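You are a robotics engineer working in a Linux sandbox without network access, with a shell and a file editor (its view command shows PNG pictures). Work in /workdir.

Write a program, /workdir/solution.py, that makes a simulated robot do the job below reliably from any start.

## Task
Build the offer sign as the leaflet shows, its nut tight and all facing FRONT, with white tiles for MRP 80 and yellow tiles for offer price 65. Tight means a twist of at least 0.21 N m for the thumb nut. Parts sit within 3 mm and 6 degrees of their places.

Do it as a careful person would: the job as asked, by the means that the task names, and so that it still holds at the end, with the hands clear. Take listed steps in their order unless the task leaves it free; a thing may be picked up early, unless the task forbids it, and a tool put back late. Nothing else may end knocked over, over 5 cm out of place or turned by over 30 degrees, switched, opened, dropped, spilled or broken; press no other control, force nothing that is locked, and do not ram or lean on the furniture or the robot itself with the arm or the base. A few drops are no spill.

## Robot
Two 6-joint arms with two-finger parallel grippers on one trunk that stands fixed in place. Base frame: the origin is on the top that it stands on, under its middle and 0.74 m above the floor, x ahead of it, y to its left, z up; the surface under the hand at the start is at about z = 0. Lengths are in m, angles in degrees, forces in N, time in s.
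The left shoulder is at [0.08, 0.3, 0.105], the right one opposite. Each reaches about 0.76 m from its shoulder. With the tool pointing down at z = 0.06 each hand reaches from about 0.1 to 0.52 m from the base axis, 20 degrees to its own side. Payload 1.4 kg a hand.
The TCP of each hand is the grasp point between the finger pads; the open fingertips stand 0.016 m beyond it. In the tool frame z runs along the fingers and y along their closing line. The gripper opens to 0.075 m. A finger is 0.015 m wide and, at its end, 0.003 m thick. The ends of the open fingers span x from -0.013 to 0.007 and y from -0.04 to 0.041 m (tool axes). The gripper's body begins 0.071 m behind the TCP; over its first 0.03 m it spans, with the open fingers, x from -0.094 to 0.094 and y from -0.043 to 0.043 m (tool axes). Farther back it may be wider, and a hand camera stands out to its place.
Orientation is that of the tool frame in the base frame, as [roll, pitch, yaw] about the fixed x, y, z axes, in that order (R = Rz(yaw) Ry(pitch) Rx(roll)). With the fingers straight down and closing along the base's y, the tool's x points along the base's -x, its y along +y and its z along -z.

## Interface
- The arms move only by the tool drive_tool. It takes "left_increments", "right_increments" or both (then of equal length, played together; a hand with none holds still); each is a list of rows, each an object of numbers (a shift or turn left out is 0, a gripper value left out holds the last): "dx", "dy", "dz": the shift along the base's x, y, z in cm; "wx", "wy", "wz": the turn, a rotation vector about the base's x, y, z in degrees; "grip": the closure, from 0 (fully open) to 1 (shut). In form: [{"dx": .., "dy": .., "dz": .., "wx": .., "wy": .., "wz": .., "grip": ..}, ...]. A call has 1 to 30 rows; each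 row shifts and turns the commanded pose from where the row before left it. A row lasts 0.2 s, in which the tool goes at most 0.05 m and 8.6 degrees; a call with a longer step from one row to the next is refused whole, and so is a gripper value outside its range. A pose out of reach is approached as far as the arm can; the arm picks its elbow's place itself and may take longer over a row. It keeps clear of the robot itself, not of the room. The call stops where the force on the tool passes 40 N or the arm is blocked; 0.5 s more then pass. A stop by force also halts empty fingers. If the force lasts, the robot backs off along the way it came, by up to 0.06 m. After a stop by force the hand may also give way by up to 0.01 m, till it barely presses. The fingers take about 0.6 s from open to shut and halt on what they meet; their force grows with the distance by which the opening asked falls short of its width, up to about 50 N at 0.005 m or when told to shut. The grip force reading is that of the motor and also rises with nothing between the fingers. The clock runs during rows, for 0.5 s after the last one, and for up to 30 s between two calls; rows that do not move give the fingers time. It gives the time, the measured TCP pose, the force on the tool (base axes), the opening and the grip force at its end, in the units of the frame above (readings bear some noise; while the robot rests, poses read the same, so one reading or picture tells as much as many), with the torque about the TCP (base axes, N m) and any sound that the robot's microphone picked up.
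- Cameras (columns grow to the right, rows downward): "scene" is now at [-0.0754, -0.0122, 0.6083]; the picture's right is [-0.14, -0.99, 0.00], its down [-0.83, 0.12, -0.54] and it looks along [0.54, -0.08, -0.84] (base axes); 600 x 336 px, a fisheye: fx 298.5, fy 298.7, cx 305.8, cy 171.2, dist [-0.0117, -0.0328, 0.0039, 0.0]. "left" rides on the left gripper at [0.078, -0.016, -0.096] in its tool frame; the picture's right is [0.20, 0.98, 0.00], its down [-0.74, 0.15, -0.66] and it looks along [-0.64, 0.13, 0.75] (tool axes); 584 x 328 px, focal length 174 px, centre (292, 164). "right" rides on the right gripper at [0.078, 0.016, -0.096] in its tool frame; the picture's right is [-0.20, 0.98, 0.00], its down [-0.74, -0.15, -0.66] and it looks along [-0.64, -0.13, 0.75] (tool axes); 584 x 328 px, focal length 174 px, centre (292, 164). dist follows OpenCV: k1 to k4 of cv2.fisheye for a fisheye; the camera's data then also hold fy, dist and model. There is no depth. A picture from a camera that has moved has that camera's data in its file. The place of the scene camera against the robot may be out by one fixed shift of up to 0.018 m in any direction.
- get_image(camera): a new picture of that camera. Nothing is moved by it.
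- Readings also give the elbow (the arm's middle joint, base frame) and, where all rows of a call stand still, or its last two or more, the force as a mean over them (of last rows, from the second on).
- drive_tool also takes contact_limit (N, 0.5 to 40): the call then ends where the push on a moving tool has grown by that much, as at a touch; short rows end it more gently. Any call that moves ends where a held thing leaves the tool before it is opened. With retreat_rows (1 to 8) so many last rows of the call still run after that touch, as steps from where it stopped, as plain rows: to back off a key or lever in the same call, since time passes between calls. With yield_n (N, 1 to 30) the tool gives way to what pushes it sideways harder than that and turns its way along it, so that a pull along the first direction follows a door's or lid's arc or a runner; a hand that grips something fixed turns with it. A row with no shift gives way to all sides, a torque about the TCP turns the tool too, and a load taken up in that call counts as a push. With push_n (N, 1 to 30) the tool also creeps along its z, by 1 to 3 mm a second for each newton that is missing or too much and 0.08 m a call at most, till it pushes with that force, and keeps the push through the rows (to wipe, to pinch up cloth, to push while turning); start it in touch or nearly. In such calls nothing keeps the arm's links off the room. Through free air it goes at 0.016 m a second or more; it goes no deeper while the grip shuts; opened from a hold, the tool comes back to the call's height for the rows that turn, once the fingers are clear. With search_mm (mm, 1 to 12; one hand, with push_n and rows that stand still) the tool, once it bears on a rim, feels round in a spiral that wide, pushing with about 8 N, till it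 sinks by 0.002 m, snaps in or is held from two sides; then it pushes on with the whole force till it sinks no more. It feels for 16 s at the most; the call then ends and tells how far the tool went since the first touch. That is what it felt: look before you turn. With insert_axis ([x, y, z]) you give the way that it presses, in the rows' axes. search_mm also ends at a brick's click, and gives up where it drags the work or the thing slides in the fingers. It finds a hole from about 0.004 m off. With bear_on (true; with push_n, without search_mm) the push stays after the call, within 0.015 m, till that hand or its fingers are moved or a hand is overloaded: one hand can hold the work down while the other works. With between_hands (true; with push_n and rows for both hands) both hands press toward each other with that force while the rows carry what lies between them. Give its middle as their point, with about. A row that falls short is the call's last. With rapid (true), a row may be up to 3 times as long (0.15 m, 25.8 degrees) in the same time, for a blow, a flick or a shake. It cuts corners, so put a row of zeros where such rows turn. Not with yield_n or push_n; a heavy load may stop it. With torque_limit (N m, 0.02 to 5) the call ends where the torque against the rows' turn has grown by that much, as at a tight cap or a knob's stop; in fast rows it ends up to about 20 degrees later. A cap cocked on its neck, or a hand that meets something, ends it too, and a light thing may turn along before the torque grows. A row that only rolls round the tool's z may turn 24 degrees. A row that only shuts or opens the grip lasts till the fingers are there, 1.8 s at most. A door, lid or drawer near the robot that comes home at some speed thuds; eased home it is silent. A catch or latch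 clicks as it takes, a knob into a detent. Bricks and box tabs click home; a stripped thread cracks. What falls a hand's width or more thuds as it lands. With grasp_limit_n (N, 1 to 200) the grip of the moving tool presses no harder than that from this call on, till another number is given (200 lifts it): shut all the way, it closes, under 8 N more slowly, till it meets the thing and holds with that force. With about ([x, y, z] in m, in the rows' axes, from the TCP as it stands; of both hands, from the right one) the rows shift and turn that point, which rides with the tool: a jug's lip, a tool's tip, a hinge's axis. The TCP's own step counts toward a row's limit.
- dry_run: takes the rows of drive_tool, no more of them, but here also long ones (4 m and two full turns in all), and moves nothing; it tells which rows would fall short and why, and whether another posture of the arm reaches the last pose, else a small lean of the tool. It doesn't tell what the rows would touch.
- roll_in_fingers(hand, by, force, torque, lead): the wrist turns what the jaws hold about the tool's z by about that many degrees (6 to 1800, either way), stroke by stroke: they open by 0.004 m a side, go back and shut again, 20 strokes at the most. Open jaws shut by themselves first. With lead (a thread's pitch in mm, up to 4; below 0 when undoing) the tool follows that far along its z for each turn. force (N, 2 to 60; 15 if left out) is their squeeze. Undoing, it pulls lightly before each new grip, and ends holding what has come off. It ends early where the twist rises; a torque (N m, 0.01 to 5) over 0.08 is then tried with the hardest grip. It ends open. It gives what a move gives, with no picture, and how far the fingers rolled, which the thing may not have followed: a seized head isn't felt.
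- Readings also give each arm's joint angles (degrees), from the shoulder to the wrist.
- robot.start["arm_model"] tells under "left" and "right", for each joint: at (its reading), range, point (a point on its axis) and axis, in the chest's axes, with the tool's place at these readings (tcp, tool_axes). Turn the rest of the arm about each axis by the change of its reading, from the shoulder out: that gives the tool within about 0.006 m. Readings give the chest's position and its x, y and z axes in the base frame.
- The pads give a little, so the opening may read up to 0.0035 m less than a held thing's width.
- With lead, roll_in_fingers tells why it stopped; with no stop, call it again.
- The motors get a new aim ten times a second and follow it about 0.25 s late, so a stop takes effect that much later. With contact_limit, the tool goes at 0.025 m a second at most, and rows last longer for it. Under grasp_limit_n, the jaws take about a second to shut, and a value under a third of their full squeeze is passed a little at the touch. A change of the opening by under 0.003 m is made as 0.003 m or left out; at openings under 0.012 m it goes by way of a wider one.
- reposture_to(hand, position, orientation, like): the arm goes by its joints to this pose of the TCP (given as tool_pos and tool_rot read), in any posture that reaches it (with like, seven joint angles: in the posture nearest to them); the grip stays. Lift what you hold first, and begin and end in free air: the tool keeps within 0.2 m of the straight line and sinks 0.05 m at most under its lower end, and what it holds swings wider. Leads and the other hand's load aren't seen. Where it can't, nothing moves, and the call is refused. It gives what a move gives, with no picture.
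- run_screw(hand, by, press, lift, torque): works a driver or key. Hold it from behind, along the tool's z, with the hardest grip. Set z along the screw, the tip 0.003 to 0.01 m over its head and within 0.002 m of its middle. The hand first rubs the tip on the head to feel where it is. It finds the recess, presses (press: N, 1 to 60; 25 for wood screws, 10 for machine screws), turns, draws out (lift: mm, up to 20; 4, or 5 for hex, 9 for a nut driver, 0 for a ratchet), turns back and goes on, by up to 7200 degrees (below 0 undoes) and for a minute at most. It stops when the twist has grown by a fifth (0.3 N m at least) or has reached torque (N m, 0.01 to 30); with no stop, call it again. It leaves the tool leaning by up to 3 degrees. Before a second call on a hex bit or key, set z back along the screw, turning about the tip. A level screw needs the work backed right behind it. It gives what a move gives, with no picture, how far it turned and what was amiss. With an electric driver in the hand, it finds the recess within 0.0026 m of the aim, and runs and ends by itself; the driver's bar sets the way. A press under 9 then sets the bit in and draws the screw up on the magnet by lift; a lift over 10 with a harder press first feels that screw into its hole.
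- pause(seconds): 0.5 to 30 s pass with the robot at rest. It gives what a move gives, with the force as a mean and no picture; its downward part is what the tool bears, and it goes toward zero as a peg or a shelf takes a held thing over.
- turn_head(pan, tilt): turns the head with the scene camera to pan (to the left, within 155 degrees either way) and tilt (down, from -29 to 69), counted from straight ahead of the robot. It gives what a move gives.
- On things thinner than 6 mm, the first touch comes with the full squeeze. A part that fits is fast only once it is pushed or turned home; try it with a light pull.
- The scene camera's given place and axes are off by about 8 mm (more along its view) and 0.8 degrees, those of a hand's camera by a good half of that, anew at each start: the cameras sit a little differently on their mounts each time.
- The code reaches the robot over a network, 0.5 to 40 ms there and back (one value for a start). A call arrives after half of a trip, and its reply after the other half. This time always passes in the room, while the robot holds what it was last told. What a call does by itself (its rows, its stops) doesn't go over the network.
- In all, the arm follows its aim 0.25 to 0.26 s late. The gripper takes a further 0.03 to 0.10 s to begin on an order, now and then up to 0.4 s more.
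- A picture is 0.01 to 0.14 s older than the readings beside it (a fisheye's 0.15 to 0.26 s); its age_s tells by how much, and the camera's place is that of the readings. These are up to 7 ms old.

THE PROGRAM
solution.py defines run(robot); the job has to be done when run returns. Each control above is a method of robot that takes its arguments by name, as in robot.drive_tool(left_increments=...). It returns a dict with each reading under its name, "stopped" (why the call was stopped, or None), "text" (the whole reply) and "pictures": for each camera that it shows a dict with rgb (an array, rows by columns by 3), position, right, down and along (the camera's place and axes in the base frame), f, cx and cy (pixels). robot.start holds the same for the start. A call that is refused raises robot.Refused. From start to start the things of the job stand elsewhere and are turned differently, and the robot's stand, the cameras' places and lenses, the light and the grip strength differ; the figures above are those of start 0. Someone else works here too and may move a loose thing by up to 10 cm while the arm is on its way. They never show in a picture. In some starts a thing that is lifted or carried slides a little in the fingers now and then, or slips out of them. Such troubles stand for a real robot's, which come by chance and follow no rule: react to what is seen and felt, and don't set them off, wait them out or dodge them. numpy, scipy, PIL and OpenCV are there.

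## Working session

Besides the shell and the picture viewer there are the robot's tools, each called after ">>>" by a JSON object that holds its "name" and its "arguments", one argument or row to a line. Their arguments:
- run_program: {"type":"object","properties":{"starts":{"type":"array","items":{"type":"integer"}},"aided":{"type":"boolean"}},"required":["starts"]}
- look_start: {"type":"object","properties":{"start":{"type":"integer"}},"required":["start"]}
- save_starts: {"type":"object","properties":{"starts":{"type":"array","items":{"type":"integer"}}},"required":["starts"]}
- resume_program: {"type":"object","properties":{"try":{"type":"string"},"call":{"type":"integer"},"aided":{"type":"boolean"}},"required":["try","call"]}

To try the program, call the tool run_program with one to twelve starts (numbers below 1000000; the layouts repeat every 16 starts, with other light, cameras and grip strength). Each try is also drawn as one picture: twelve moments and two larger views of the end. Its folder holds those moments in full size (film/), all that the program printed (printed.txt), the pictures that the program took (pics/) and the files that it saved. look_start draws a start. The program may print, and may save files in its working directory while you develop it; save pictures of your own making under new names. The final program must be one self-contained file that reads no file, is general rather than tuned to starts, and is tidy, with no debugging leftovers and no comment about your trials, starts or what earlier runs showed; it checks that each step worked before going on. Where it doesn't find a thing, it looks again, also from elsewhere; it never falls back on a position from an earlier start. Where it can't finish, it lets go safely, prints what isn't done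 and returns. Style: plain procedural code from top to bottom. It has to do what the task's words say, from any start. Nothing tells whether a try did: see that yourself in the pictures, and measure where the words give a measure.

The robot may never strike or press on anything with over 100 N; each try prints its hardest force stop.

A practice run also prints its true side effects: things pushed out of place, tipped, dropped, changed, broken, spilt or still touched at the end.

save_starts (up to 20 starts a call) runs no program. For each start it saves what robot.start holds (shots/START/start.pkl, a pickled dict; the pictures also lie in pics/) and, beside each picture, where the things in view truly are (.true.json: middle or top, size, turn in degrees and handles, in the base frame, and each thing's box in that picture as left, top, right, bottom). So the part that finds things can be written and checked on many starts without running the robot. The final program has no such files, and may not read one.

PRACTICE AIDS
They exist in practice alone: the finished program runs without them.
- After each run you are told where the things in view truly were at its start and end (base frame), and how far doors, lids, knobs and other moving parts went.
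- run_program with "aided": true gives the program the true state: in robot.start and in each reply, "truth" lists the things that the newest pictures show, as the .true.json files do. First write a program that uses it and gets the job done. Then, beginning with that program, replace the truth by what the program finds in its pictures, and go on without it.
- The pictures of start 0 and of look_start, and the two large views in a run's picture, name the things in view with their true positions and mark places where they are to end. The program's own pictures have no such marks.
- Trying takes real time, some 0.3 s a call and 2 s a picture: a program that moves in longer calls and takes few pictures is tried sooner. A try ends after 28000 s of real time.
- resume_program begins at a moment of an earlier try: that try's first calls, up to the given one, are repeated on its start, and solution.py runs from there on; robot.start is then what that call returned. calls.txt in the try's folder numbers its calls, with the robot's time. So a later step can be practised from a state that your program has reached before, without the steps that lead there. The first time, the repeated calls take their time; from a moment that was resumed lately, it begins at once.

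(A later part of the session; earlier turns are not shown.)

```bash
cd /workdir; cat src/n_build.py src/f_filter.py
```

```text
from m_site import *
# ---------------------------------------------------------------- fitting a part into its seat

LINED_UP = {"rail": spread_of(0.35, 0.35, 1.2, 1.2, 1.2, 0.6), "header": spread_of(0.4, 0.4, 1.2, 1.2, 0.4, 0.15),
            "column": spread_of(0.35, 0.35, 1.2, 1.2, 1.2, 20), "nut": spread_of(0.35, 0.35, 1.2, 1.2, 1.2, 20),
            "white": spread_of(0.4, 0.4, 1.2, 1.2, 1.2, 1), "yellow": spread_of(0.4, 0.4, 1.2, 1.2, 1.2, 1)}
SLIDES = ((0.3, 0.3), (2, 3), (6, 10), (15, 25))  # of a part in the fingers: millimetres and degrees


def tips_of(name):
    """The points of a part that have to enter."""
    return np.outer((-LEG_X, LEG_X) if name == "header" else (0,), X)


def heights_over(s, name, pose):
    return apply(inverse(pose) @ pose_of(s, name), tips_of(name))[:, 2]


def shoulder_way(s, name):
    """Twist of a held part, in its own frame, and the rise of its tips, for a turn of the shoulder."""
    thing = s.things[name]
    way = adjoint(inverse(thing.pose)) @ joint_twists(thing.parent, s.arms[thing.parent].q)[:, 1]
    return way, way[2] + np.cross(way[3:], tips_of(name))[:, 2]


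def post_observer(s, name, mouth, depth, shunned):
    """Brings the other hand's camera to where it sees the part and its seat across the holding hand's view.

    Lines of sight near the shunned ones count for little. Gives the cameras to work with.
    """
    hand = parent_of(s, name)
    along = sight_of(s, hand, mouth)
    points = skin_of(s, name)
    spots = np.vstack([points[::len(points) // 12 + 1], apply(mouth, np.repeat(tips_of(name), 6, 0))])
    coming = [(label, raised(pose, height), solids) for label, pose, solids in hand_bodies(s, hand)
              for height in (0.05, -depth / 2, -depth - 0.015)]

    def across(sight):
        fresh = np.prod([ramp(sight @ old, 1.05, 0.3) for old in shunned[-2:]], axis=0)
        return fresh * np.linalg.norm(np.cross(sight, along), axis=1) * from_aside(sight) * ramp(-sight[:, 2], 0, 0.45)

    if go_to_view(s, [OTHER[hand]], spots, across, coming) is None:
        return [hand]
    shunned.append(sight_of(s, OTHER[hand], mouth))
    return [hand, OTHER[hand]]


def sight_of(s, hand, pose):
    line = (pose - pose_of(s, hand + " camera"))[:3, 3]
    return line / np.linalg.norm(line)


def see_in_hand(s, name, parent, cameras, wanted, slides):
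    """Looks how a held part lies to its seat; gives the number of cameras that show it well.

    Till that is the number wanted, more and more slide in the fingers is allowed for.
    """
    for distance, angle in slides:
        allow_for_slide(s, name, distance, angle)
        fits = [look(s, camera).fits for camera in cameras]
        count = sum(fits_well(fit[name]) for fit in fits)
        if count >= wanted:
            break
    seats = [fit[parent] for fit in fits if fit[parent] is not None]
    if seats and max(fit.share for fit in seats) < 0.3:
        raise Setback(f"the {parent} isn't where it was")
    return count


def line_up(s, name, parent, mouth, cameras, wanted):
    """Sets the part just over the mouth, where a dip of the shoulder alone takes it in; tells whether it shows there."""
    def goal():
        way, rises = shoulder_way(s, name)
        return pose_of(s, parent) @ mouth @ from_twist(0.003 * way / rises.max())

    thing = s.things[name]
    move_part(s, name, raised(goal(), 0.002), pace=0.5, rest=2)
    for attempt in range(5):
        if settle(s, thing.parent, goal(), thing.pose, LINED_UP[thing.kind]) > 9:
            raise Setback(f"something keeps the {name} from its seat")
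        if attempt == 4 or not wanted:
            break
        wanted = see_in_hand(s, name, parent, cameras, wanted, SLIDES[:3])
        off = to_twist(inverse(goal()) @ pose_of(s, name))
        note("lined", name, off, s)
        if attempt and (np.abs(off) < 1.3 * LINED_UP[thing.kind]).all():
            break
    return wanted > 0


def dip(s, name, mouth, depth):
    """Lowers a part by the shoulder alone: while the other joints stick, it keeps its line."""
    hand = parent_of(s, name)
    arm, sink = s.arms[hand], (-(heights_over(s, name, mouth) + depth) / shoulder_way(s, name)[1]).max()
    shoulder = np.eye(6)[1] * (sink + arm.sticks[1, 1] - arm.sticks[:, 1].mean())
    drive(s, hand, [arm.q + arm.sticks.mean(0) + share * shoulder for share in (0.4, 0.6, 0.8, 1)], rest=3)
    note("dip", hand, inverse(mouth) @ pose_of(s, name), s)


def lower(s, name, mouth, depth):
    """Lets a part that has entered down till it is on its seat or catches."""
    while heights_over(s, name, mouth).max() > -depth + 0.0015:
        height = heights_over(s, name, mouth).mean()
        aim = max(height - (0.009 if height > -0.02 else 0.025), -depth - 0.003)
        move_part(s, name, raised(mouth, aim), pace=0.3, rest=3)
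        note("lower", parent_of(s, name), aim * 1e3, inverse(mouth) @ pose_of(s, name), s)
        if height - heights_over(s, name, mouth).mean() < max(0.3 * (height - aim), MM):
            return


def confirm(s, name, cameras):
    """Makes sure that a part shows where it has been put; if it doesn't, it counts as lost."""
    if any([fits_well(look(s, camera).fits[name]) for camera in cameras]):
        return
    for weigh in (from_aside, from_above):
        if fits_well(inspect(s, skin_of(s, name), weigh).fits[name]):
            return
    forget(s, name)
    raise Setback(f"the {name} isn't where it was put")


def insert(s, name, parent, seat):
    """Takes a held part into its seat and lets go of it. Where it catches on the way, it is lined up there anew."""
    def mouth():
        return pose_of(s, parent) @ raised(seat, depth)

    hand, depth, ledge, shunned, shows = parent_of(s, name), RIMS[parent] - seat[2, 3], 0.0, [], False
    park(s, OTHER[hand])
    carry_to(s, name, raised(mouth(), 0.018))
    see_in_hand(s, name, parent, [hand], 1, SLIDES[1:3])
    for attempt in range(6):
        if attempt % 3 == 0 or not shows:
            cameras = post_observer(s, name, mouth(), depth, shunned)
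            count = see_in_hand(s, name, parent, cameras, 1, SLIDES[1:])
        if attempt == 0 and (name == "header" or count < len(cameras) and name != "nut"):
            cameras = post_observer(s, name, mouth(), depth, shunned)
            count = see_in_hand(s, name, parent, cameras, 1, SLIDES[1:])
        shows = line_up(s, name, parent, raised(seat, depth + ledge), cameras, max(count, 1))
        checkpoint(s, f"{name[-3:].strip()}{attempt}".replace(" ", ""))
        if shows or attempt > 1:
            dip(s, name, raised(mouth(), ledge), min(0.0042 if name == "header" else 0.0055, depth + ledge))
            allow_for_slide(s, name, 1.5, 1.5)
            look(s, cameras[-1])
        if heights_over(s, name, mouth()).max() < ledge - 0.002:
            lower(s, name, mouth(), depth)
        heights = heights_over(s, name, mouth())
        if heights.max() < -depth + 0.003:
            break
        note("NOT IN", name, heights * 1e3)
        ledge = heights.max() if heights.max() < -0.008 and attempt % 3 < 2 else 0.0
        move_part(s, name, raised(pose_of(s, name), ledge + 0.007 - heights.min()), pace=0.3)
    else:
        raise Setback(f"the {name} doesn't go in")
    let_go(s, name, parent, seat, spread_of(0.5, 0.5, 2, 2.5 if parent == "rail" else 1, 0.7, 1.5 * (name not in ROUND)))
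    loosen(s, "foot", spread_of(0.5, 0.5, 0, 0, 0, 0.4))
    confirm(s, name, cameras[::-1])
    note("placed", name, inverse(seat) @ s.things[name].pose, s)


def is_seated(s, name, parent, seat):
    """The rail's turn about the rod is left to be set when the nut is on."""
    if parent_of(s, name) != parent:
        return False
    off = to_twist(inverse(seat) @ s.things[name].pose)
    return (np.abs(off) < spread_of(2.5, 2.5, 2.2, 2.2 if name == "header" else 5, 3, 3 if parent == "rail" else 360)).all()


def clear_the_way(s, steps):
    """Gets the foot, and the parts of the next two steps, to where they can be worked with."""
    if parent_of(s, "rail") != "foot" and not foot_is_placed(s):
        locate(s, *LOOSE)
        if not s.rail_checked:
            check_rail_front(s)
            park(s, *HANDS)
        place_foot(s, steps)
    for k, (name, parent, seat) in enumerate(steps[:2]):
        if parent_of(s, name) == "table" and name in LOOSE:
            if name == "rail" and not s.rail_checked:
                check_rail_front(s)
            later = as_built(s, pose_of(s, "foot"), steps[:k])
            if needs_detour(later, name, station(later, parent, seat)):
                set_aside(s, name, later, station(later, parent, seat))
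                locate(s, name)


def mount(s, steps):
    """Does the first of the steps: fetches the part and seats it."""
    name, parent, seat = steps[0]
    if parent_of(s, name) not in HANDS:
        locate(s, "foot", name)
        if is_seated(s, name, parent, seat):
            return
        clear_the_way(s, steps)
        carry = best_carry(s, name, station_of(s, name), station(s, parent, seat))
        if carry is None:
            raise Setback(f"no hand can take the {name} to its seat")
        pick(s, name, carry)
    insert(s, name, parent, seat)
    if not is_seated(s, name, parent, seat):
        raise Setback(f"the {name} doesn't sit right")


# ---------------------------------------------------------------- the nut

NUT_PITCH = 0.00125
SNUG, TIGHT = 0.22, 0.52  # readings of the twist; about 0.1 N m of them is the wrist's own friction
SQUARE = 1.2 * DEG  # the most by which the rail may be turned against the foot


def fingertip_height(s, hand):
    tips = FINGER_TIP + [0, s.arms[hand].width / 2, 0]
    return apply(pose_of(s, hand), np.vstack([tips, tips * [1, -1, 1]]))[:, 2].min()


def reach_for_nut(s):
    """Brings the open fingers round the nut on the rod; gives the hand, and the sag that it has to allow for."""
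    nut = pose_of(s, "nut")
    approach(s, "nut", screwing_hand(nut), inverse(nut) @ screwing_poses(nut, STROKE), 0.04, HOLDS["nut"].opening)
    return SimpleNamespace(hand=screwing_hand(nut), sag=0.0)


def turn_nut(s, grip, angles, force, limit):
    """One stroke through the angles, with the fingertips clear of the rail, or till the twist has reached the limit.

    Gives the twist. Fingers that roll off the nut show that it is snug.
    """
    def way(start, end):
        steps = np.linspace(start, end, int(abs(end - start) / (6 * DEG)) + 2)[1:]
        return within_reach(s, hand, screwing_poses(raised(pose_of(s, "nut"), grip.sag), steps))

    hand, nut = grip.hand, s.things["nut"]
    follow_freely(s, hand, way(-s.arms[hand].q[5], angles[0]))
    for _ in range(3):
        low = pose_of(s, "nut")[2, 3] + FINGERTIP_RISE - fingertip_height(s, hand)
        grip.sag = np.clip(grip.sag + 0.7 * low, -0.003, 0.006)
        if abs(low) < 0.0015:
            break
        follow(s, hand, way(angles[0], angles[0]), rest=2)
    grasp(s, "nut", hand, force)
    for start, end in zip(angles, angles[1:]):
        try:
            follow(s, hand, way(start, end), rest=2)
        except Setback:
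            if s.arms[hand].width > 0.029:
                raise
        twist = abs(s.reading[hand + "_ft_torque"][2]) if s.arms[hand].width > 0.029 else SNUG
        if twist >= limit or s.arms[hand].width <= 0.029:
            break
    note("stroke", hand, end / DEG, twist, s, (fingertip_height(s, hand) - pose_of(s, "nut")[2, 3]) * 1e3, grip.sag * 1e3)
    nut.pose[2, 3] = max(nut.pose[2, 3] + NUT_PITCH * (end - angles[0]) / (2 * np.pi), NUT_SEAT)
    relax(s, hand)
    set_opening(s, hand, 0.046)
    return twist


def find_rail_turn(s):
    """Seeks the rail at all angles to which the nut may have dragged it, and enters it there."""
    park(s, *HANDS)
    pic, yaws = look(s, "scene"), yaw_of(s.things["rail"].pose) + np.arange(-130, 46) * DEG
    points = apply(turn(2, yaws), face_points(np.linspace(-0.13, 0.13, 27), 0, NUT_SEAT - 0.004))
    red = sample(pic.maps[..., RED], project(pic, apply(relative(s, "foot", pic.camera)[0], points))).mean(1)
    yaw = yaws[ndimage.uniform_filter1d(red, 15).argmax()]
    enter(s, "rail", "foot", shift(0, 0, RAIL_SEAT) @ turn(2, yaw), spread_of(0.5, 0.5, 0.3, 0.3, 0.3, 3))
    note("rail turn", yaw / DEG, red.max())
    if not fits_well(fit_picture(s, pic, ["rail"])["rail"]):
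        raise Setback("the rail can't be made out on the rod")


def leave_nut(s, grip):
    """Draws the hand up, and looks how high the nut sits and how the rail is turned."""
    enter(s, "nut", "foot", s.things["nut"].pose, spread_of(0.2, 0.2, 2, 0.3, 0.3, 0))
    loosen(s, "foot", spread_of(1, 1, 0, 0, 0, 1.5))
    loosen(s, "rail", spread_of(0, 0, 0, 0, 0, 2))
    line_to(s, grip.hand, raised(pose_of(s, grip.hand), 0.035), pace=0.6, rest=2)
    if in_doubt("rail", look(s, grip.hand).fits["rail"]):
        find_rail_turn(s)
    inspect(s, skin_of(s, "nut"), from_aside)
    note("nut", "nut", s.things["nut"].pose, s.things["rail"].pose, s)


def rail_is_square(s):
    return abs(yaw_of(s.things["rail"].pose)) < SQUARE


def square_rail(s):
    """Turns the rail about the rod to face the foot's front, having slackened the nut."""
    if s.things["nut"].pose[2, 3] < NUT_SEAT + 0.002:
        grip, s.nut_snug = reach_for_nut(s), False
        turn_nut(s, grip, np.array([-STROKE, STROKE]), 200, np.inf)
        leave_nut(s, grip)
    for _ in range(5):
        if rail_is_square(s):
            return
        hand, end = take_for_drag(s, "rail", pose_of(s, "rail") @ turn(2, -yaw_of(s.things["rail"].pose)))
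        hold = relative(s, hand, "rail")[0]
        follow(s, hand, within_reach(s, hand, level_path(pose_of(s, "rail"), end)[1:] @ hold), pace=0.3, rest=2)
        settle(s, hand, end, inverse(hold), spread_of(1, 1, 2, 2, 2, 0.4))
        let_go_of_rail(s)
        look(s, hand)
        note("squared", "rail", s.things["rail"].pose, s)
    raise Setback("the rail doesn't get square")


def let_go_of_rail(s):
    yaw = yaw_of(relative(s, "rail", "foot")[0])
    let_go(s, "rail", "foot", shift(0, 0, RAIL_SEAT) @ turn(2, yaw), spread_of(0.5, 0.5, 0.3, 0.3, 0.3, 3))


def tighten_nut(s):
    """Runs the nut down in a light grip, then draws it tight in the hardest one."""
    if not rail_is_square(s):
        square_rail(s)
    grip = reach_for_nut(s)
    for _ in range(22):
        s.nut_snug = s.nut_snug or turn_nut(s, grip, np.linspace(STROKE, -STROKE, 4), 20, SNUG) >= SNUG
    tight = any(turn_nut(s, grip, np.arange(40, -41, -4) * DEG, 200, TIGHT) >= TIGHT for _ in range(3))
    leave_nut(s, grip)
    if not tight or s.things["nut"].pose[2, 3] > NUT_SEAT + 0.002:
        s.nut_snug = False
        raise Setback("the nut isn't tight on the rail")
    if not rail_is_square(s):
        raise Setback("the rail has turned with the nut")


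# ---------------------------------------------------------------- the job

PRICES = [("white", "8"), ("white", "0"), ("yellow", "6"), ("yellow", "5")]


def recover(s):
    """Frees both hands from whatever they are at; a carried part stays in the fingers."""
    for hand, arm in s.arms.items():
        if held_by(s, hand) == "foot":
            let_go_of_foot(s)
        if held_by(s, hand) == "rail" and parent_of(s, "nut") == "foot":
            let_go_of_rail(s)
        if not held_by(s, hand) and arm.width < 0.033:
            set_opening(s, hand, arm.width + 0.02)
        for _ in range(5):
            cramped = arm_room(s, hand, arm.q, arm.width, obstacles(s, HANDS), load_of(s, hand)) < 0.008
            if cramped and pose_of(s, hand)[2, 3] < 0.27:
                line_to(s, hand, raised(pose_of(s, hand), 0.03), pace=0.4)


def persist(s, action, *arguments):
    """Does an action, and after a setback does it again."""
    for attempt in range(8):
        try:
            if attempt:
                recover(s)
            return action(s, *arguments)
        except (Setback, s.robot.Refused) as setback:
            print(f"Setback: {setback}")
            note("SETBACK", setback)
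    raise Setback(f"{action.__name__} failed")


def build(s):
    rouse(s)
    persist(s, survey)
    tiles = persist(s, read_tiles, PRICES)
    steps = [("column", "foot", shift(0, 0, FOOT_TOP)), ("rail", "foot", shift(0, 0, RAIL_SEAT)),
             ("nut", "foot", shift(0, 0, THREAD_START))]
    steps += [(name, "rail", shift(x, 0, SLOT_FLOOR)) for name, x in zip(tiles, SLOT_X)]
    steps += [("header", "rail", shift(0, 0, SLOT_FLOOR))]
    for k, (name, _, _) in enumerate(steps):
        checkpoint(s, f"step{k}")
        persist(s, mount, steps[k:])
        if name == "nut":
            persist(s, tighten_nut)
    park(s, *HANDS)


def run(robot):
    s = dev_state(robot)
    try:
        build(s)
    except Setback as setback:
        print(f"Not done: {setback}")
from e_pic import *
# ---------------------------------------------------------------- the estimate
# Each thing has a pose on a parent (the table, a hand or another thing) and six states: a twist in its own frame.

PARTS = ["foot", "rail", "rack", "stand", "header", "nut", "column"] + TILES
CAMERAS = ["scene camera", "left camera", "right camera"]
STATES = 2 * len(ARM_SPREAD) + 6 * len(PARTS + CAMERAS)


def spread_of(x, y, z, roll, pitch, yaw):
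    """Standard deviations of a twist, from millimetres and degrees."""
    return np.array([x * MM, y * MM, z * MM, roll * DEG, pitch * DEG, yaw * DEG])


def read_pose(reading, hand):
    pose = shift(*reading[hand + "_tool_pos"])
    pose[:3, :3] = Rotation.from_euler("xyz", reading[hand + "_tool_rot"], degrees=True).as_matrix()
    return pose


def given_eye(picture):
    pose = shift(*picture["position"])
    pose[:3, :3] = Rotation.from_matrix(np.c_[picture["right"], picture["down"], picture["along"]]).as_matrix()
    return pose


def new_state(robot):
    s = SimpleNamespace(robot=robot, reading=robot.start, arms={}, things={}, cov=np.zeros((STATES, STATES)),
                        random=np.random.default_rng(0), table={}, heights=0, clutter=None, seen=False,
                        last_seen={}, lookalikes=[], site=None, origin=None, rail_checked=False, nut_snug=False)
    for k, hand in enumerate(HANDS):
        pose, at = read_pose(robot.start, hand), slice(k * len(ARM_SPREAD), (k + 1) * len(ARM_SPREAD))
        q = backward(hand, pose)
        s.arms[hand] = SimpleNamespace(at=at, errors=ARM_MEAN.copy(), q=q, aim=q, slack=np.zeros(6),
                                       sticks=np.array([-STICTION, STICTION]),
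                                       width=robot.start[hand + "_width"])
        s.cov[at, at] = np.diag(ARM_SPREAD ** 2)
        mount = inverse(pose) @ given_eye(robot.start["pictures"][hand])
        enter(s, hand + " camera", hand, mount, spread_of(5, 5, 5, 0.45, 0.45, 0.45))
    return s


def enter(s, name, parent, pose, spread, kind=None):
    """Puts a thing into the estimate and forgets what was known of it."""
    first = 2 * len(ARM_SPREAD) + 6 * (PARTS + CAMERAS).index(name)
    at = slice(first, first + 6)
    s.things[name] = SimpleNamespace(at=at, parent=parent, pose=pose, model=MODELS.get(kind or name), kind=kind or name)
    s.cov[at], s.cov[:, at] = 0, 0
    s.cov[at, at] = np.diag(spread ** 2)


def loosen(s, name, spread, frame=np.eye(4)):
    """Allows for a small unseen move of a thing, in a frame that is given in its own."""
    root = adjoint(frame) * spread
    s.cov[s.things[name].at, s.things[name].at] += root @ root.T


def turn_round(s, name):
    """Takes the other side of a part for its front."""
    thing, signs = s.things[name], np.array([-1, -1, 1, -1, -1, 1])
    thing.pose = thing.pose @ turn(2, np.pi)
    s.cov[thing.at] *= signs[:, None]
    s.cov[:, thing.at] *= signs


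def forget(s, name):
    s.last_seen[name] = pose_of(s, name)
    del s.things[name]


def parent_of(s, name):
    return s.things[name].parent if name in s.things else None


def held_by(s, hand):
    return next((name for name in PARTS if parent_of(s, name) == hand), None)


def riders_of(s, parent):
    """The parts that move with a hand or a part."""
    direct = [name for name in PARTS if parent_of(s, name) == parent]
    return direct + [name for rider in direct for name in riders_of(s, rider)]


def pose_of(s, name):
    if name in HANDS:
        return true_pose(s, name, s.arms[name].q)
    return np.eye(4) if name == "table" else pose_of(s, s.things[name].parent) @ s.things[name].pose


def slope_of(s, name):
    """Twist of a hand or thing, in its own frame, for a change of each state."""
    slope = np.zeros((6, STATES))
    if name in HANDS:
        arm = s.arms[name]
        q = arm.q + joint_errors(name, arm, arm.q)
        twists = joint_twists(name, q)
        slope[:, arm.at] = np.hstack([adjoint(inverse(forward(name, q)) @ BASE[name]), twists,
                                      twists * weight_levers(name, arm.q), -twists * arm.slack, twists])
    elif name != "table":
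        thing = s.things[name]
        slope = adjoint(inverse(thing.pose)) @ slope_of(s, thing.parent)
        slope[:, thing.at] += np.eye(6)
    return slope


def relative(s, name, seen_from):
    """Pose of one thing in another's frame, and its slope."""
    pose = inverse(pose_of(s, seen_from)) @ pose_of(s, name)
    return pose, slope_of(s, name) - adjoint(inverse(pose)) @ slope_of(s, seen_from)


def hand_over(s, name, parent):
    """Lets a thing ride on another parent from now on, where it is."""
    thing = s.things[name]
    pose, slope = relative(s, name, parent)
    change = np.eye(STATES)
    change[thing.at] = slope
    s.cov = change @ s.cov @ change.T
    thing.pose, thing.parent = pose, parent


def nudge(s, change):
    for arm in s.arms.values():
        arm.errors = arm.errors + change[arm.at]
    for thing in s.things.values():
        thing.pose = thing.pose @ from_twist(change[thing.at])


def observe(s, name, seen_from, pose, weight, offset=np.eye(4)):
    """Takes in that a frame on the thing has this pose in another's frame, with the given information matrix."""
    values, vectors = np.linalg.eigh((weight + weight.T) / 2)
    root, total = (vectors * np.sqrt(np.maximum(values, 0))).T, np.zeros(STATES)
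    for _ in range(2):
        now, slope = relative(s, name, seen_from)
        slope = root @ adjoint(inverse(offset)) @ slope
        gain = s.cov @ slope.T @ np.linalg.inv(slope @ s.cov @ slope.T + np.eye(6))
        change = gain @ (root @ to_twist(inverse(now @ offset) @ pose) + slope @ total) - total
        nudge(s, change)
        total += change
    s.cov -= gain @ slope @ s.cov
    s.cov = (s.cov + s.cov.T) / 2


def allow_for_move(s, hand, size):
    """After a move the joints' play is another one, and their offsets are known a little less well."""
    arm = s.arms[hand]
    play, offsets = (np.arange(STATES)[arm.at][which] for which in (PLAY, OFFSET))
    arm.errors[PLAY] = 0
    s.cov[play], s.cov[:, play] = 0, 0
    s.cov[play, play] = (0.07 * DEG) ** 2
    s.cov[offsets, offsets] += (0.1 * DEG) ** 2 * size


def finger_offset(s, hand, side):
    return shift(0, side * s.arms[hand].width / 2, 0)


def hand_bodies(s, hand):
    """Name, pose and solids of each piece of an arm."""
    arm, tool = s.arms[hand], pose_of(s, hand)
    poses = base_error(hand, arm.errors) @ np.array(links(hand, arm.q + joint_errors(hand, arm, arm.q)))
    bodies = [(hand + " link", pose, solids) for pose, solids in zip(poses, LINK_SOLIDS)]
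    bodies += [(f"{hand} finger {side}", tool @ finger_offset(s, hand, side), FINGERS[side].solids) for side in FINGERS]
    return bodies + [(hand + " body", tool, [BODY]), (hand + " camera", tool, CAMERA_SOLIDS[hand])]


def all_bodies(s):
    parts = [(name, pose_of(s, name), s.things[name].model.solids) for name in PARTS if name in s.things]
    return parts + hand_bodies(s, "left") + hand_bodies(s, "right") + MOUNTINGS
```

```bash
cd /workdir; cat src/g_fit.py dev/hook.py dev/util.py
```

```text
from f_filter import *
# ---------------------------------------------------------------- fitting the parts to a picture

PIXEL_NOISE = 0.9
FIT_SLACK = spread_of(0.12, 0.12, 0.12, 0.06, 0.06, 0.06)  # what a close picture can't tell, however many edges it has


def prepare(s, camera, picture):
    """A picture with its lens data and material maps."""
    rgb = picture["rgb"].astype(np.float32)
    pic = SimpleNamespace(camera=camera + " camera", rgb=rgb, size=np.array(rgb.shape[1::-1]), slopes={},
                          focal=np.array([picture["f"], picture.get("fy", picture["f"])]),
                          centre=np.array([picture["cx"], picture["cy"]]) - 0.5,
                          dist=np.r_[picture["dist"][::-1], 1] if picture.get("model") == "fisheye" else None)
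    colour = table_colour(pic, pose_of(s, pic.camera))
    if colour is not None:
        s.table[camera] = colour
    pic.table = s.table.get(camera, np.full(3, np.percentile(rgb, 70))).astype(np.float32)
    pic.maps = material_maps(cv2.GaussianBlur(rgb, (0, 0), 0.6) / pic.table)
    return pic


def unhidden(pic, bodies, name, eye, points):
    """Which points, given in the camera's frame, lie in the picture with nothing before them."""
    keep = in_frame(pic, points)
    for other, pose, solids in bodies:
        if other != pic.camera and keep.any():
            local = inverse(pose) @ eye
            grow = -0.4 * MM if other == name else 0.8 * MM
            keep[keep] = ~hides(solids, local[:3, 3], apply(local, points[keep]), grow)
    return keep


def visible_rows(pic, bodies, name, part, eye, view):
    """The edges of a part that show when it has the pose `view` in the camera's frame."""
    rows = facing_edges(part, inverse(view)[:3, 3])
    bodies = [body for body in bodies if body[0] != name] + [(name, eye @ view, part.solids)]
    rows = rows[unhidden(pic, bodies, name, eye, apply(view, rows[:, :3]))]
    sight = rows[:, :3] - inverse(view)[:3, 3]
    return rows[np.linalg.norm(np.cross(sight, rows[:, 3:6]), axis=1) > 0.3 * np.linalg.norm(sight, axis=1)]


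def edge_image(pic, rows, view):
    """Pixels and normals of the edge samples, and how the pixels move with a twist of the part."""
    pixel = project(pic, apply(view, rows[:, :3]))
    moves = np.stack([project(pic, apply(view, rows[:, :3] + 1e-6 * axis)) - pixel for axis in np.eye(3)], -1) / 1e-6
    tangent = np.einsum("nij,nj->ni", moves, rows[:, 3:6])
    normal = tangent[:, ::-1] * [-1, 1] / np.linalg.norm(tangent, axis=1, keepdims=True)
    motion = np.concatenate([moves, np.cross(rows[:, None, :3], moves)], -1)
    left, right = rows[:, 6].astype(int), rows[:, 7].astype(int)
    return SimpleNamespace(pixel=pixel, normal=normal, motion=motion, slope=np.einsum("ni,nij->nj", normal, motion),
                           facing=rows[:, 8], left=left, right=right,
                           border=(left < METAL) & (left != right) & (right != HOLE))


def material_slopes(pic, blur):
    if blur not in pic.slopes:
        maps = cv2.GaussianBlur(pic.maps[..., :METAL], (0, 0), blur)
        pic.slopes[blur] = np.stack(np.gradient(maps, axis=(1, 0)), -1) * blur * 2.5
    return pic.slopes[blur]


def rough_twist(pic, edges, cov):
    """Random search, within the covariance, for the twist that lays the outline on its material's border."""
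    values, vectors = np.linalg.eigh(cov)
    root, use = vectors * np.sqrt(np.maximum(values, 0)), edges.border
    motion, random = edges.motion[use] @ root, np.random.default_rng(0)
    best, scale, reach = np.zeros(6), 1.0, np.sqrt((motion ** 2).sum() / use.sum())
    while reach * scale > 1:
        tries = best + scale * np.vstack([np.zeros(6), random.normal(size=(1500, 6))])
        pixels = np.rint(edges.pixel[use] + np.einsum("nij,kj->kni", motion, tries)).astype(int)
        columns, rows = np.moveaxis(np.clip(pixels, 0, pic.size - 1), -1, 0)
        slopes = material_slopes(pic, int(np.clip(0.6 * reach * scale + 0.5, 1, 4)))[rows, columns, edges.left[use]]
        score = -np.minimum((slopes * edges.normal[use]).sum(-1), 0.2).mean(1)
        best, scale = tries[np.argmax(score - 0.008 * (tries ** 2).sum(1))], 0.4 * scale
    return root @ best


def distinctness(edges):
    """How much each edge sample counts: less where they crowd, little beside a band too thin or too glancing to show its colour."""
    gaps = edges.pixel[:, None] - edges.pixel
    distance, across = np.linalg.norm(gaps, axis=2), np.abs(np.einsum("nmi,ni->nm", gaps, edges.normal))
    thin = (np.abs(edges.normal @ edges.normal.T) > 0.97) & (across > 0.4) & (across < 2.5) & (distance < 6)
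    return np.where(thin.any(1) | (edges.facing < 0.25), 0.2, 1) / np.maximum((distance < 2).sum(1) / 2, 1)


def fit_part(pic, bodies, name, part, eye, view, cov):
    """Fits a part's edges, starting from its expected pose in the camera's frame; None if too little shows."""
    rows = visible_rows(pic, bodies, name, part, eye, view)
    edges = edge_image(pic, rows, view)
    coloured = edges.border.sum() >= 10
    if not coloured and (edges.left == METAL).sum() < 20:
        return None
    slack = np.diag(FIT_SLACK ** 2) * max(1, np.linalg.norm(view[:3, 3]) / 0.15) ** 3
    prior = np.linalg.inv(cov + slack)
    twist, widest = rough_twist(pic, edges, cov) if coloured else np.zeros(6), 3.0
    for step in range(6):
        fitted = view @ from_twist(twist)
        if step in (0, 3):
            rows = visible_rows(pic, bodies, name, part, eye, fitted)
            if len(rows) < 10:
                return None
        edges = edge_image(pic, rows, fitted)
        spread = np.clip(np.sqrt(np.einsum("ni,ij,nj->n", edges.slope, cov, edges.slope)), 0.9, max(widest, 0.9))
        offset, trust = find_edges(pic, edges, spread)
        change = np.zeros(6)
        for _ in range(3):
            weights = trust / (1 + ((offset - edges.slope @ change) / (0.6 * spread)) ** 2) ** 2 / PIXEL_NOISE ** 2
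            weight = edges.slope.T @ (edges.slope * weights[:, None])
            pull = edges.slope.T @ (weights * offset)
            change = np.linalg.solve(weight + prior, pull - prior @ twist)
        twist, widest = twist + change, 0.7 * widest
    found = (trust > 0.2) & (np.abs(offset - edges.slope @ change) < 1)
    metal = edges.left == METAL
    telling = [edges.border] * int(coloured) + [metal] * int(not coloured or name == "column" and metal.sum() >= 20)
    counted = np.array(telling) * distinctness(edges)
    measured = np.linalg.solve(weight + 1e-3 * prior, pull + 1e-3 * prior @ change)
    return SimpleNamespace(
        view=fitted @ from_twist(change), measured=fitted @ from_twist(measured), edges=edges, found=found,
        weight=weight @ np.linalg.inv(np.eye(6) + slack @ weight),
        share=(counted @ found / np.maximum(counted.sum(1), 5)).max(), surprise=twist @ prior @ twist,
        lengthwise=np.average(found, weights=edges.slope[:, 2 if name == "column" else 0] ** 2 + 1e-9))


def fits_well(fit):
    return fit is not None and fit.share > 0.45 and fit.surprise < 45


def fit_into_estimate(s, pic, name, label, part, offset=np.eye(4)):
    """Fits a part that rides on `name` and, if it fits, takes it into the estimate."""
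    view, slope = relative(s, name, pic.camera)
    slope = adjoint(inverse(offset)) @ slope
    fit = fit_part(pic, all_bodies(s), label, part, pose_of(s, pic.camera), view @ offset, slope @ s.cov @ slope.T)
    if fit is not None and parent_of(s, name) in HANDS:
        if np.linalg.norm((fit.view - view)[:3, 3]) > 0.005:
            fit.share *= 0.68  # a long slide in the fingers takes clearer proof
        if name == "column":
            fit.share *= fit.lengthwise  # its sides fit however far it has slid
    if fits_well(fit):
        weight = fit.weight
        if name in HANDS:
            weight = weight @ np.linalg.inv(np.eye(6) + np.diag(spread_of(0.4, 0.25, 0.6, 0.3, 0.3, 0.3) ** 2) @ weight)
        observe(s, name, pic.camera, fit.measured, weight, offset)
    return fit


def fit_fingers(s, pic, hand):
    """The open fingers in the hand's own picture tell how the camera sits on it."""
    for side, finger in FINGERS.items():
        fit_into_estimate(s, pic, hand, f"{hand} finger {side}", finger, finger_offset(s, hand, side))


def fit_picture(s, pic, names=PARTS):
    """Takes all parts that show into the estimate; gives the fit of each, None where it doesn't show."""
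    fits = {}
    for again in (False, True):
        for name in names:
            if name in s.things and not (again and (fits[name] is None or fits_well(fits[name]))):
                fits[name] = fit_into_estimate(s, pic, name, name, s.things[name].model)
    return fits


def fit_together(s, pic, hand):
    """Fits the parts to a hand's picture so that most of them agree.

    A part that has been moved draws the camera after it if it is fitted first. So where several don't fit, other
    parts are tried first, and at last the arm's errors are sought anew.
    """
    def take(cov, errors, poses):
        s.cov, s.arms[hand].errors, s.arms[OTHER[hand]].errors = cov.copy(), *errors
        for thing, pose in zip(s.things.values(), poses):
            thing.pose = pose

    def estimate():
        return s.cov.copy(), (s.arms[hand].errors, s.arms[OTHER[hand]].errors), [thing.pose for thing in s.things.values()]

    start, trials, at = estimate(), [], s.arms[hand].at
    for first, anew in ((0, 0), (1, 0), (2, 0), (0, 1), (2, 1)):
        take(*start)
        s.cov[at, at] += anew * np.diag(ARM_SPREAD ** 2)
        fits = fit_picture(s, pic, PARTS[first:] + PARTS[:first])
        weights = {name: 0.3 if name in TILES else 1 for name in fits if fits[name] is not None}
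        amiss = sum(weights[name] for name in weights if fits[name].share < 0.3)
        trials.append((sum(weights[name] for name in weights if fits_well(fits[name])) - amiss - 2.5 * anew - 0.4 * first,
                       fits, estimate()))
        if amiss < 1.8:
            break
    _, fits, best = max(trials, key=lambda trial: trial[0])
    take(*best)
    return fits
# ---- development logging
import pickle, copy, time
np.set_printoptions(precision=2,suppress=True,linewidth=200)
TN={'sign foot':'foot','price rail':'rail','sign column':'column','thumb nut':'nut','header board':'header'}
for _k,_n in enumerate(['zero','three','eight','five','six','seven']): TN[_n+' tile']='tile %d'%_k
U=np.array([1e3,1e3,1e3,57.3,57.3,57.3])
def truth_poses(truth):
    out={}
    for t in truth or []:
        if t['name'] in TN:
            c=t['centre']; out[TN[t['name']]]=shift(c[0],c[1],c[2]-t['size'][2]/2)@turn(2,t['yaw']*DEG)
    return out
def freeze(s):
    st=copy.copy(s); st.robot=None; st.clutter=None; st.reading={a:b for a,b in st.reading.items() if a!='pictures'}
    st.things={a:SimpleNamespace(**{**vars(b),'model':None}) for a,b in st.things.items()}
    return pickle.dumps(st)
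SPY=[None]
class Spy:
    def __init__(self,robot):
        self.robot=robot; self.start=robot.start; self.Refused=robot.Refused; self.n=0; self.s=None; self.truth={}; self.log=open('log.pkl','wb'); self.notes=open('notes.txt','w'); SPY[0]=self; self.t0=time.time()
    def __getattr__(self,name):
        def call(**k):
            state=freeze(self.s) if name=='get_image' and self.s is not None else None
            r=getattr(self.robot,name)(**k); self.n+=1
            self.truth.update(truth_poses(r.get('truth')))
            rr=dict(r)
            if rr.get('pictures'): rr['pictures']={c:{**p,'rgb':cv2.imencode('.png',p['rgb'])[1]} for c,p in rr['pictures'].items()}
            pickle.dump(dict(n=self.n,name=name,args=k,reply=rr,state=state),self.log); self.log.flush()
            return r
        return call
def fitline(fits): return ' '.join(f"{n.replace('tile ','t')[:4]}:{f.share:.2f}{'' if fits_well(f) else '!'}" for n,f in fits.items() if f is not None)
def err(s,name):
    T=SPY[0] and SPY[0].truth.get(name)
    if T is None or name not in s.things: return None
    P=pose_of(s,name); return np.r_[(P[:3,3]-T[:3,3])*1e3,wrap(yaw_of(P)-yaw_of(T))/DEG*(name not in ROUND)].round(1)
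def short(s,h):
    r=s.reading; return f"F={np.array(r.get(h+'_mean force',r[h+'_wrist_force'])).round(1)} T={r[h+'_ft_torque']} w={r[h+'_width']*1e3:.1f}"
def note(*a):
    out=[]
    if SPY[0] is None and not __import__('os').environ.get('V'): return
    for x in a:
        if isinstance(x,SimpleNamespace) and hasattr(x,'fits'): out.append('   look '+x.camera[:5]+' '+fitline(x.fits))
        elif isinstance(x,SimpleNamespace) and hasattr(x,'arms'):
            if len(a)>1 and isinstance(a[1],str) and a[1] in PARTS: out.append(f'err {err(x,a[1])}')
            if len(a)>1 and isinstance(a[1],str) and a[1] in HANDS: out.append(short(x,a[1]))
        elif isinstance(x,np.ndarray) and x.shape==(6,): out.append(str((x*U).round(1)))
        elif isinstance(x,np.ndarray) and x.shape==(4,4): out.append(str((to_twist(x)*U).round(1)))
        elif isinstance(x,float): out.append(f'{x:.3g}')
        else: out.append(str(x))
    p=SPY[0]
    if p is None: print(*out)
    else: print(f'#{p.n} {time.time()-p.t0:.0f}s',*out,file=p.notes,flush=True)
def checkpoint(s,label):
    open(f'ck_{label}.pkl','wb').write(pickle.dumps((freeze(s),s.robot.n,s.robot.truth))); note('CHECKPOINT',label)
def thaw(data):
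    s=pickle.loads(data)
    for t in s.things.values(): t.model=MODELS.get(t.kind)
    for k,v in dict(lookalikes=[]).items(): vars(s).setdefault(k,v)
    if np.ndim(s.heights): s.clutter=2*CELL*(ndimage.distance_transform_edt(s.heights[...,None]<=np.arange(60)*2*CELL)-0.5)
    return s
def restore(robot,run,label):
    import glob
    data,n,truth=pickle.load(open(glob.glob(f'/workdir/runs/{run}/ck_{label}.pkl')[0],'rb'))
    s=thaw(data); s.robot=Spy(robot); s.robot.n=n; s.robot.truth=truth; s.robot.s=s
    return s
def dev_state(robot):
    robot=Spy(robot); s=new_state(robot); robot.s=s; return s
import sys,pickle,time,glob,re,os
from mont import mont
_src=[re.sub(r'^from (?:[a-z]_\w+) import \*\n','',open(f).read(),flags=re.M) for f in sorted(glob.glob('/workdir/src/[a-z]_*.py'))+['/workdir/dev/hook.py']]
for _f,_t in zip(sorted(glob.glob('/workdir/src/[a-z]_*.py'))+['/workdir/dev/hook.py'],_src): exec(compile(('\n' if 'a_math' not in _f and 'hook' not in _f else '')+_t,_f,'exec'))
def overlay(pic,fits,scale=2):
    im=cv2.resize(pic.rgb.astype(np.uint8),None,fx=scale,fy=scale,interpolation=cv2.INTER_CUBIC)
    for n,f in fits.items():
        if f is None: continue
        ok=fits_well(f)
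        for p,g in zip(f.edges.pixel,f.found):
            p=(p+0.5)*scale-0.5
            cv2.circle(im,(int(p[0]*16),int(p[1]*16)),max(16,scale*5),((0,255,255) if g else (0,0,255)) if ok else ((255,160,0) if g else (255,0,255)),-1,cv2.LINE_AA,4)
    return im
def folder(run):
    run=str(run); a,_,b=run.partition('/')
    return sorted(glob.glob(f'/workdir/runs/{int(a):03d}_start{b or "*"}'))[0]
def load(run):
    f=open(folder(run)+'/log.pkl','rb'); L=[]
    while True:
        try: L.append(pickle.load(f))
        except (EOFError,pickle.UnpicklingError): return L
def picture(item):
    (c,p),=item['reply']['pictures'].items(); return c,{**p,'rgb':cv2.imdecode(p['rgb'],1)}
def state(item): return thaw(item['state'])
def ck(run,label): return thaw(pickle.load(open(folder(run)+f'/ck_{label}.pkl','rb'))[0])
```

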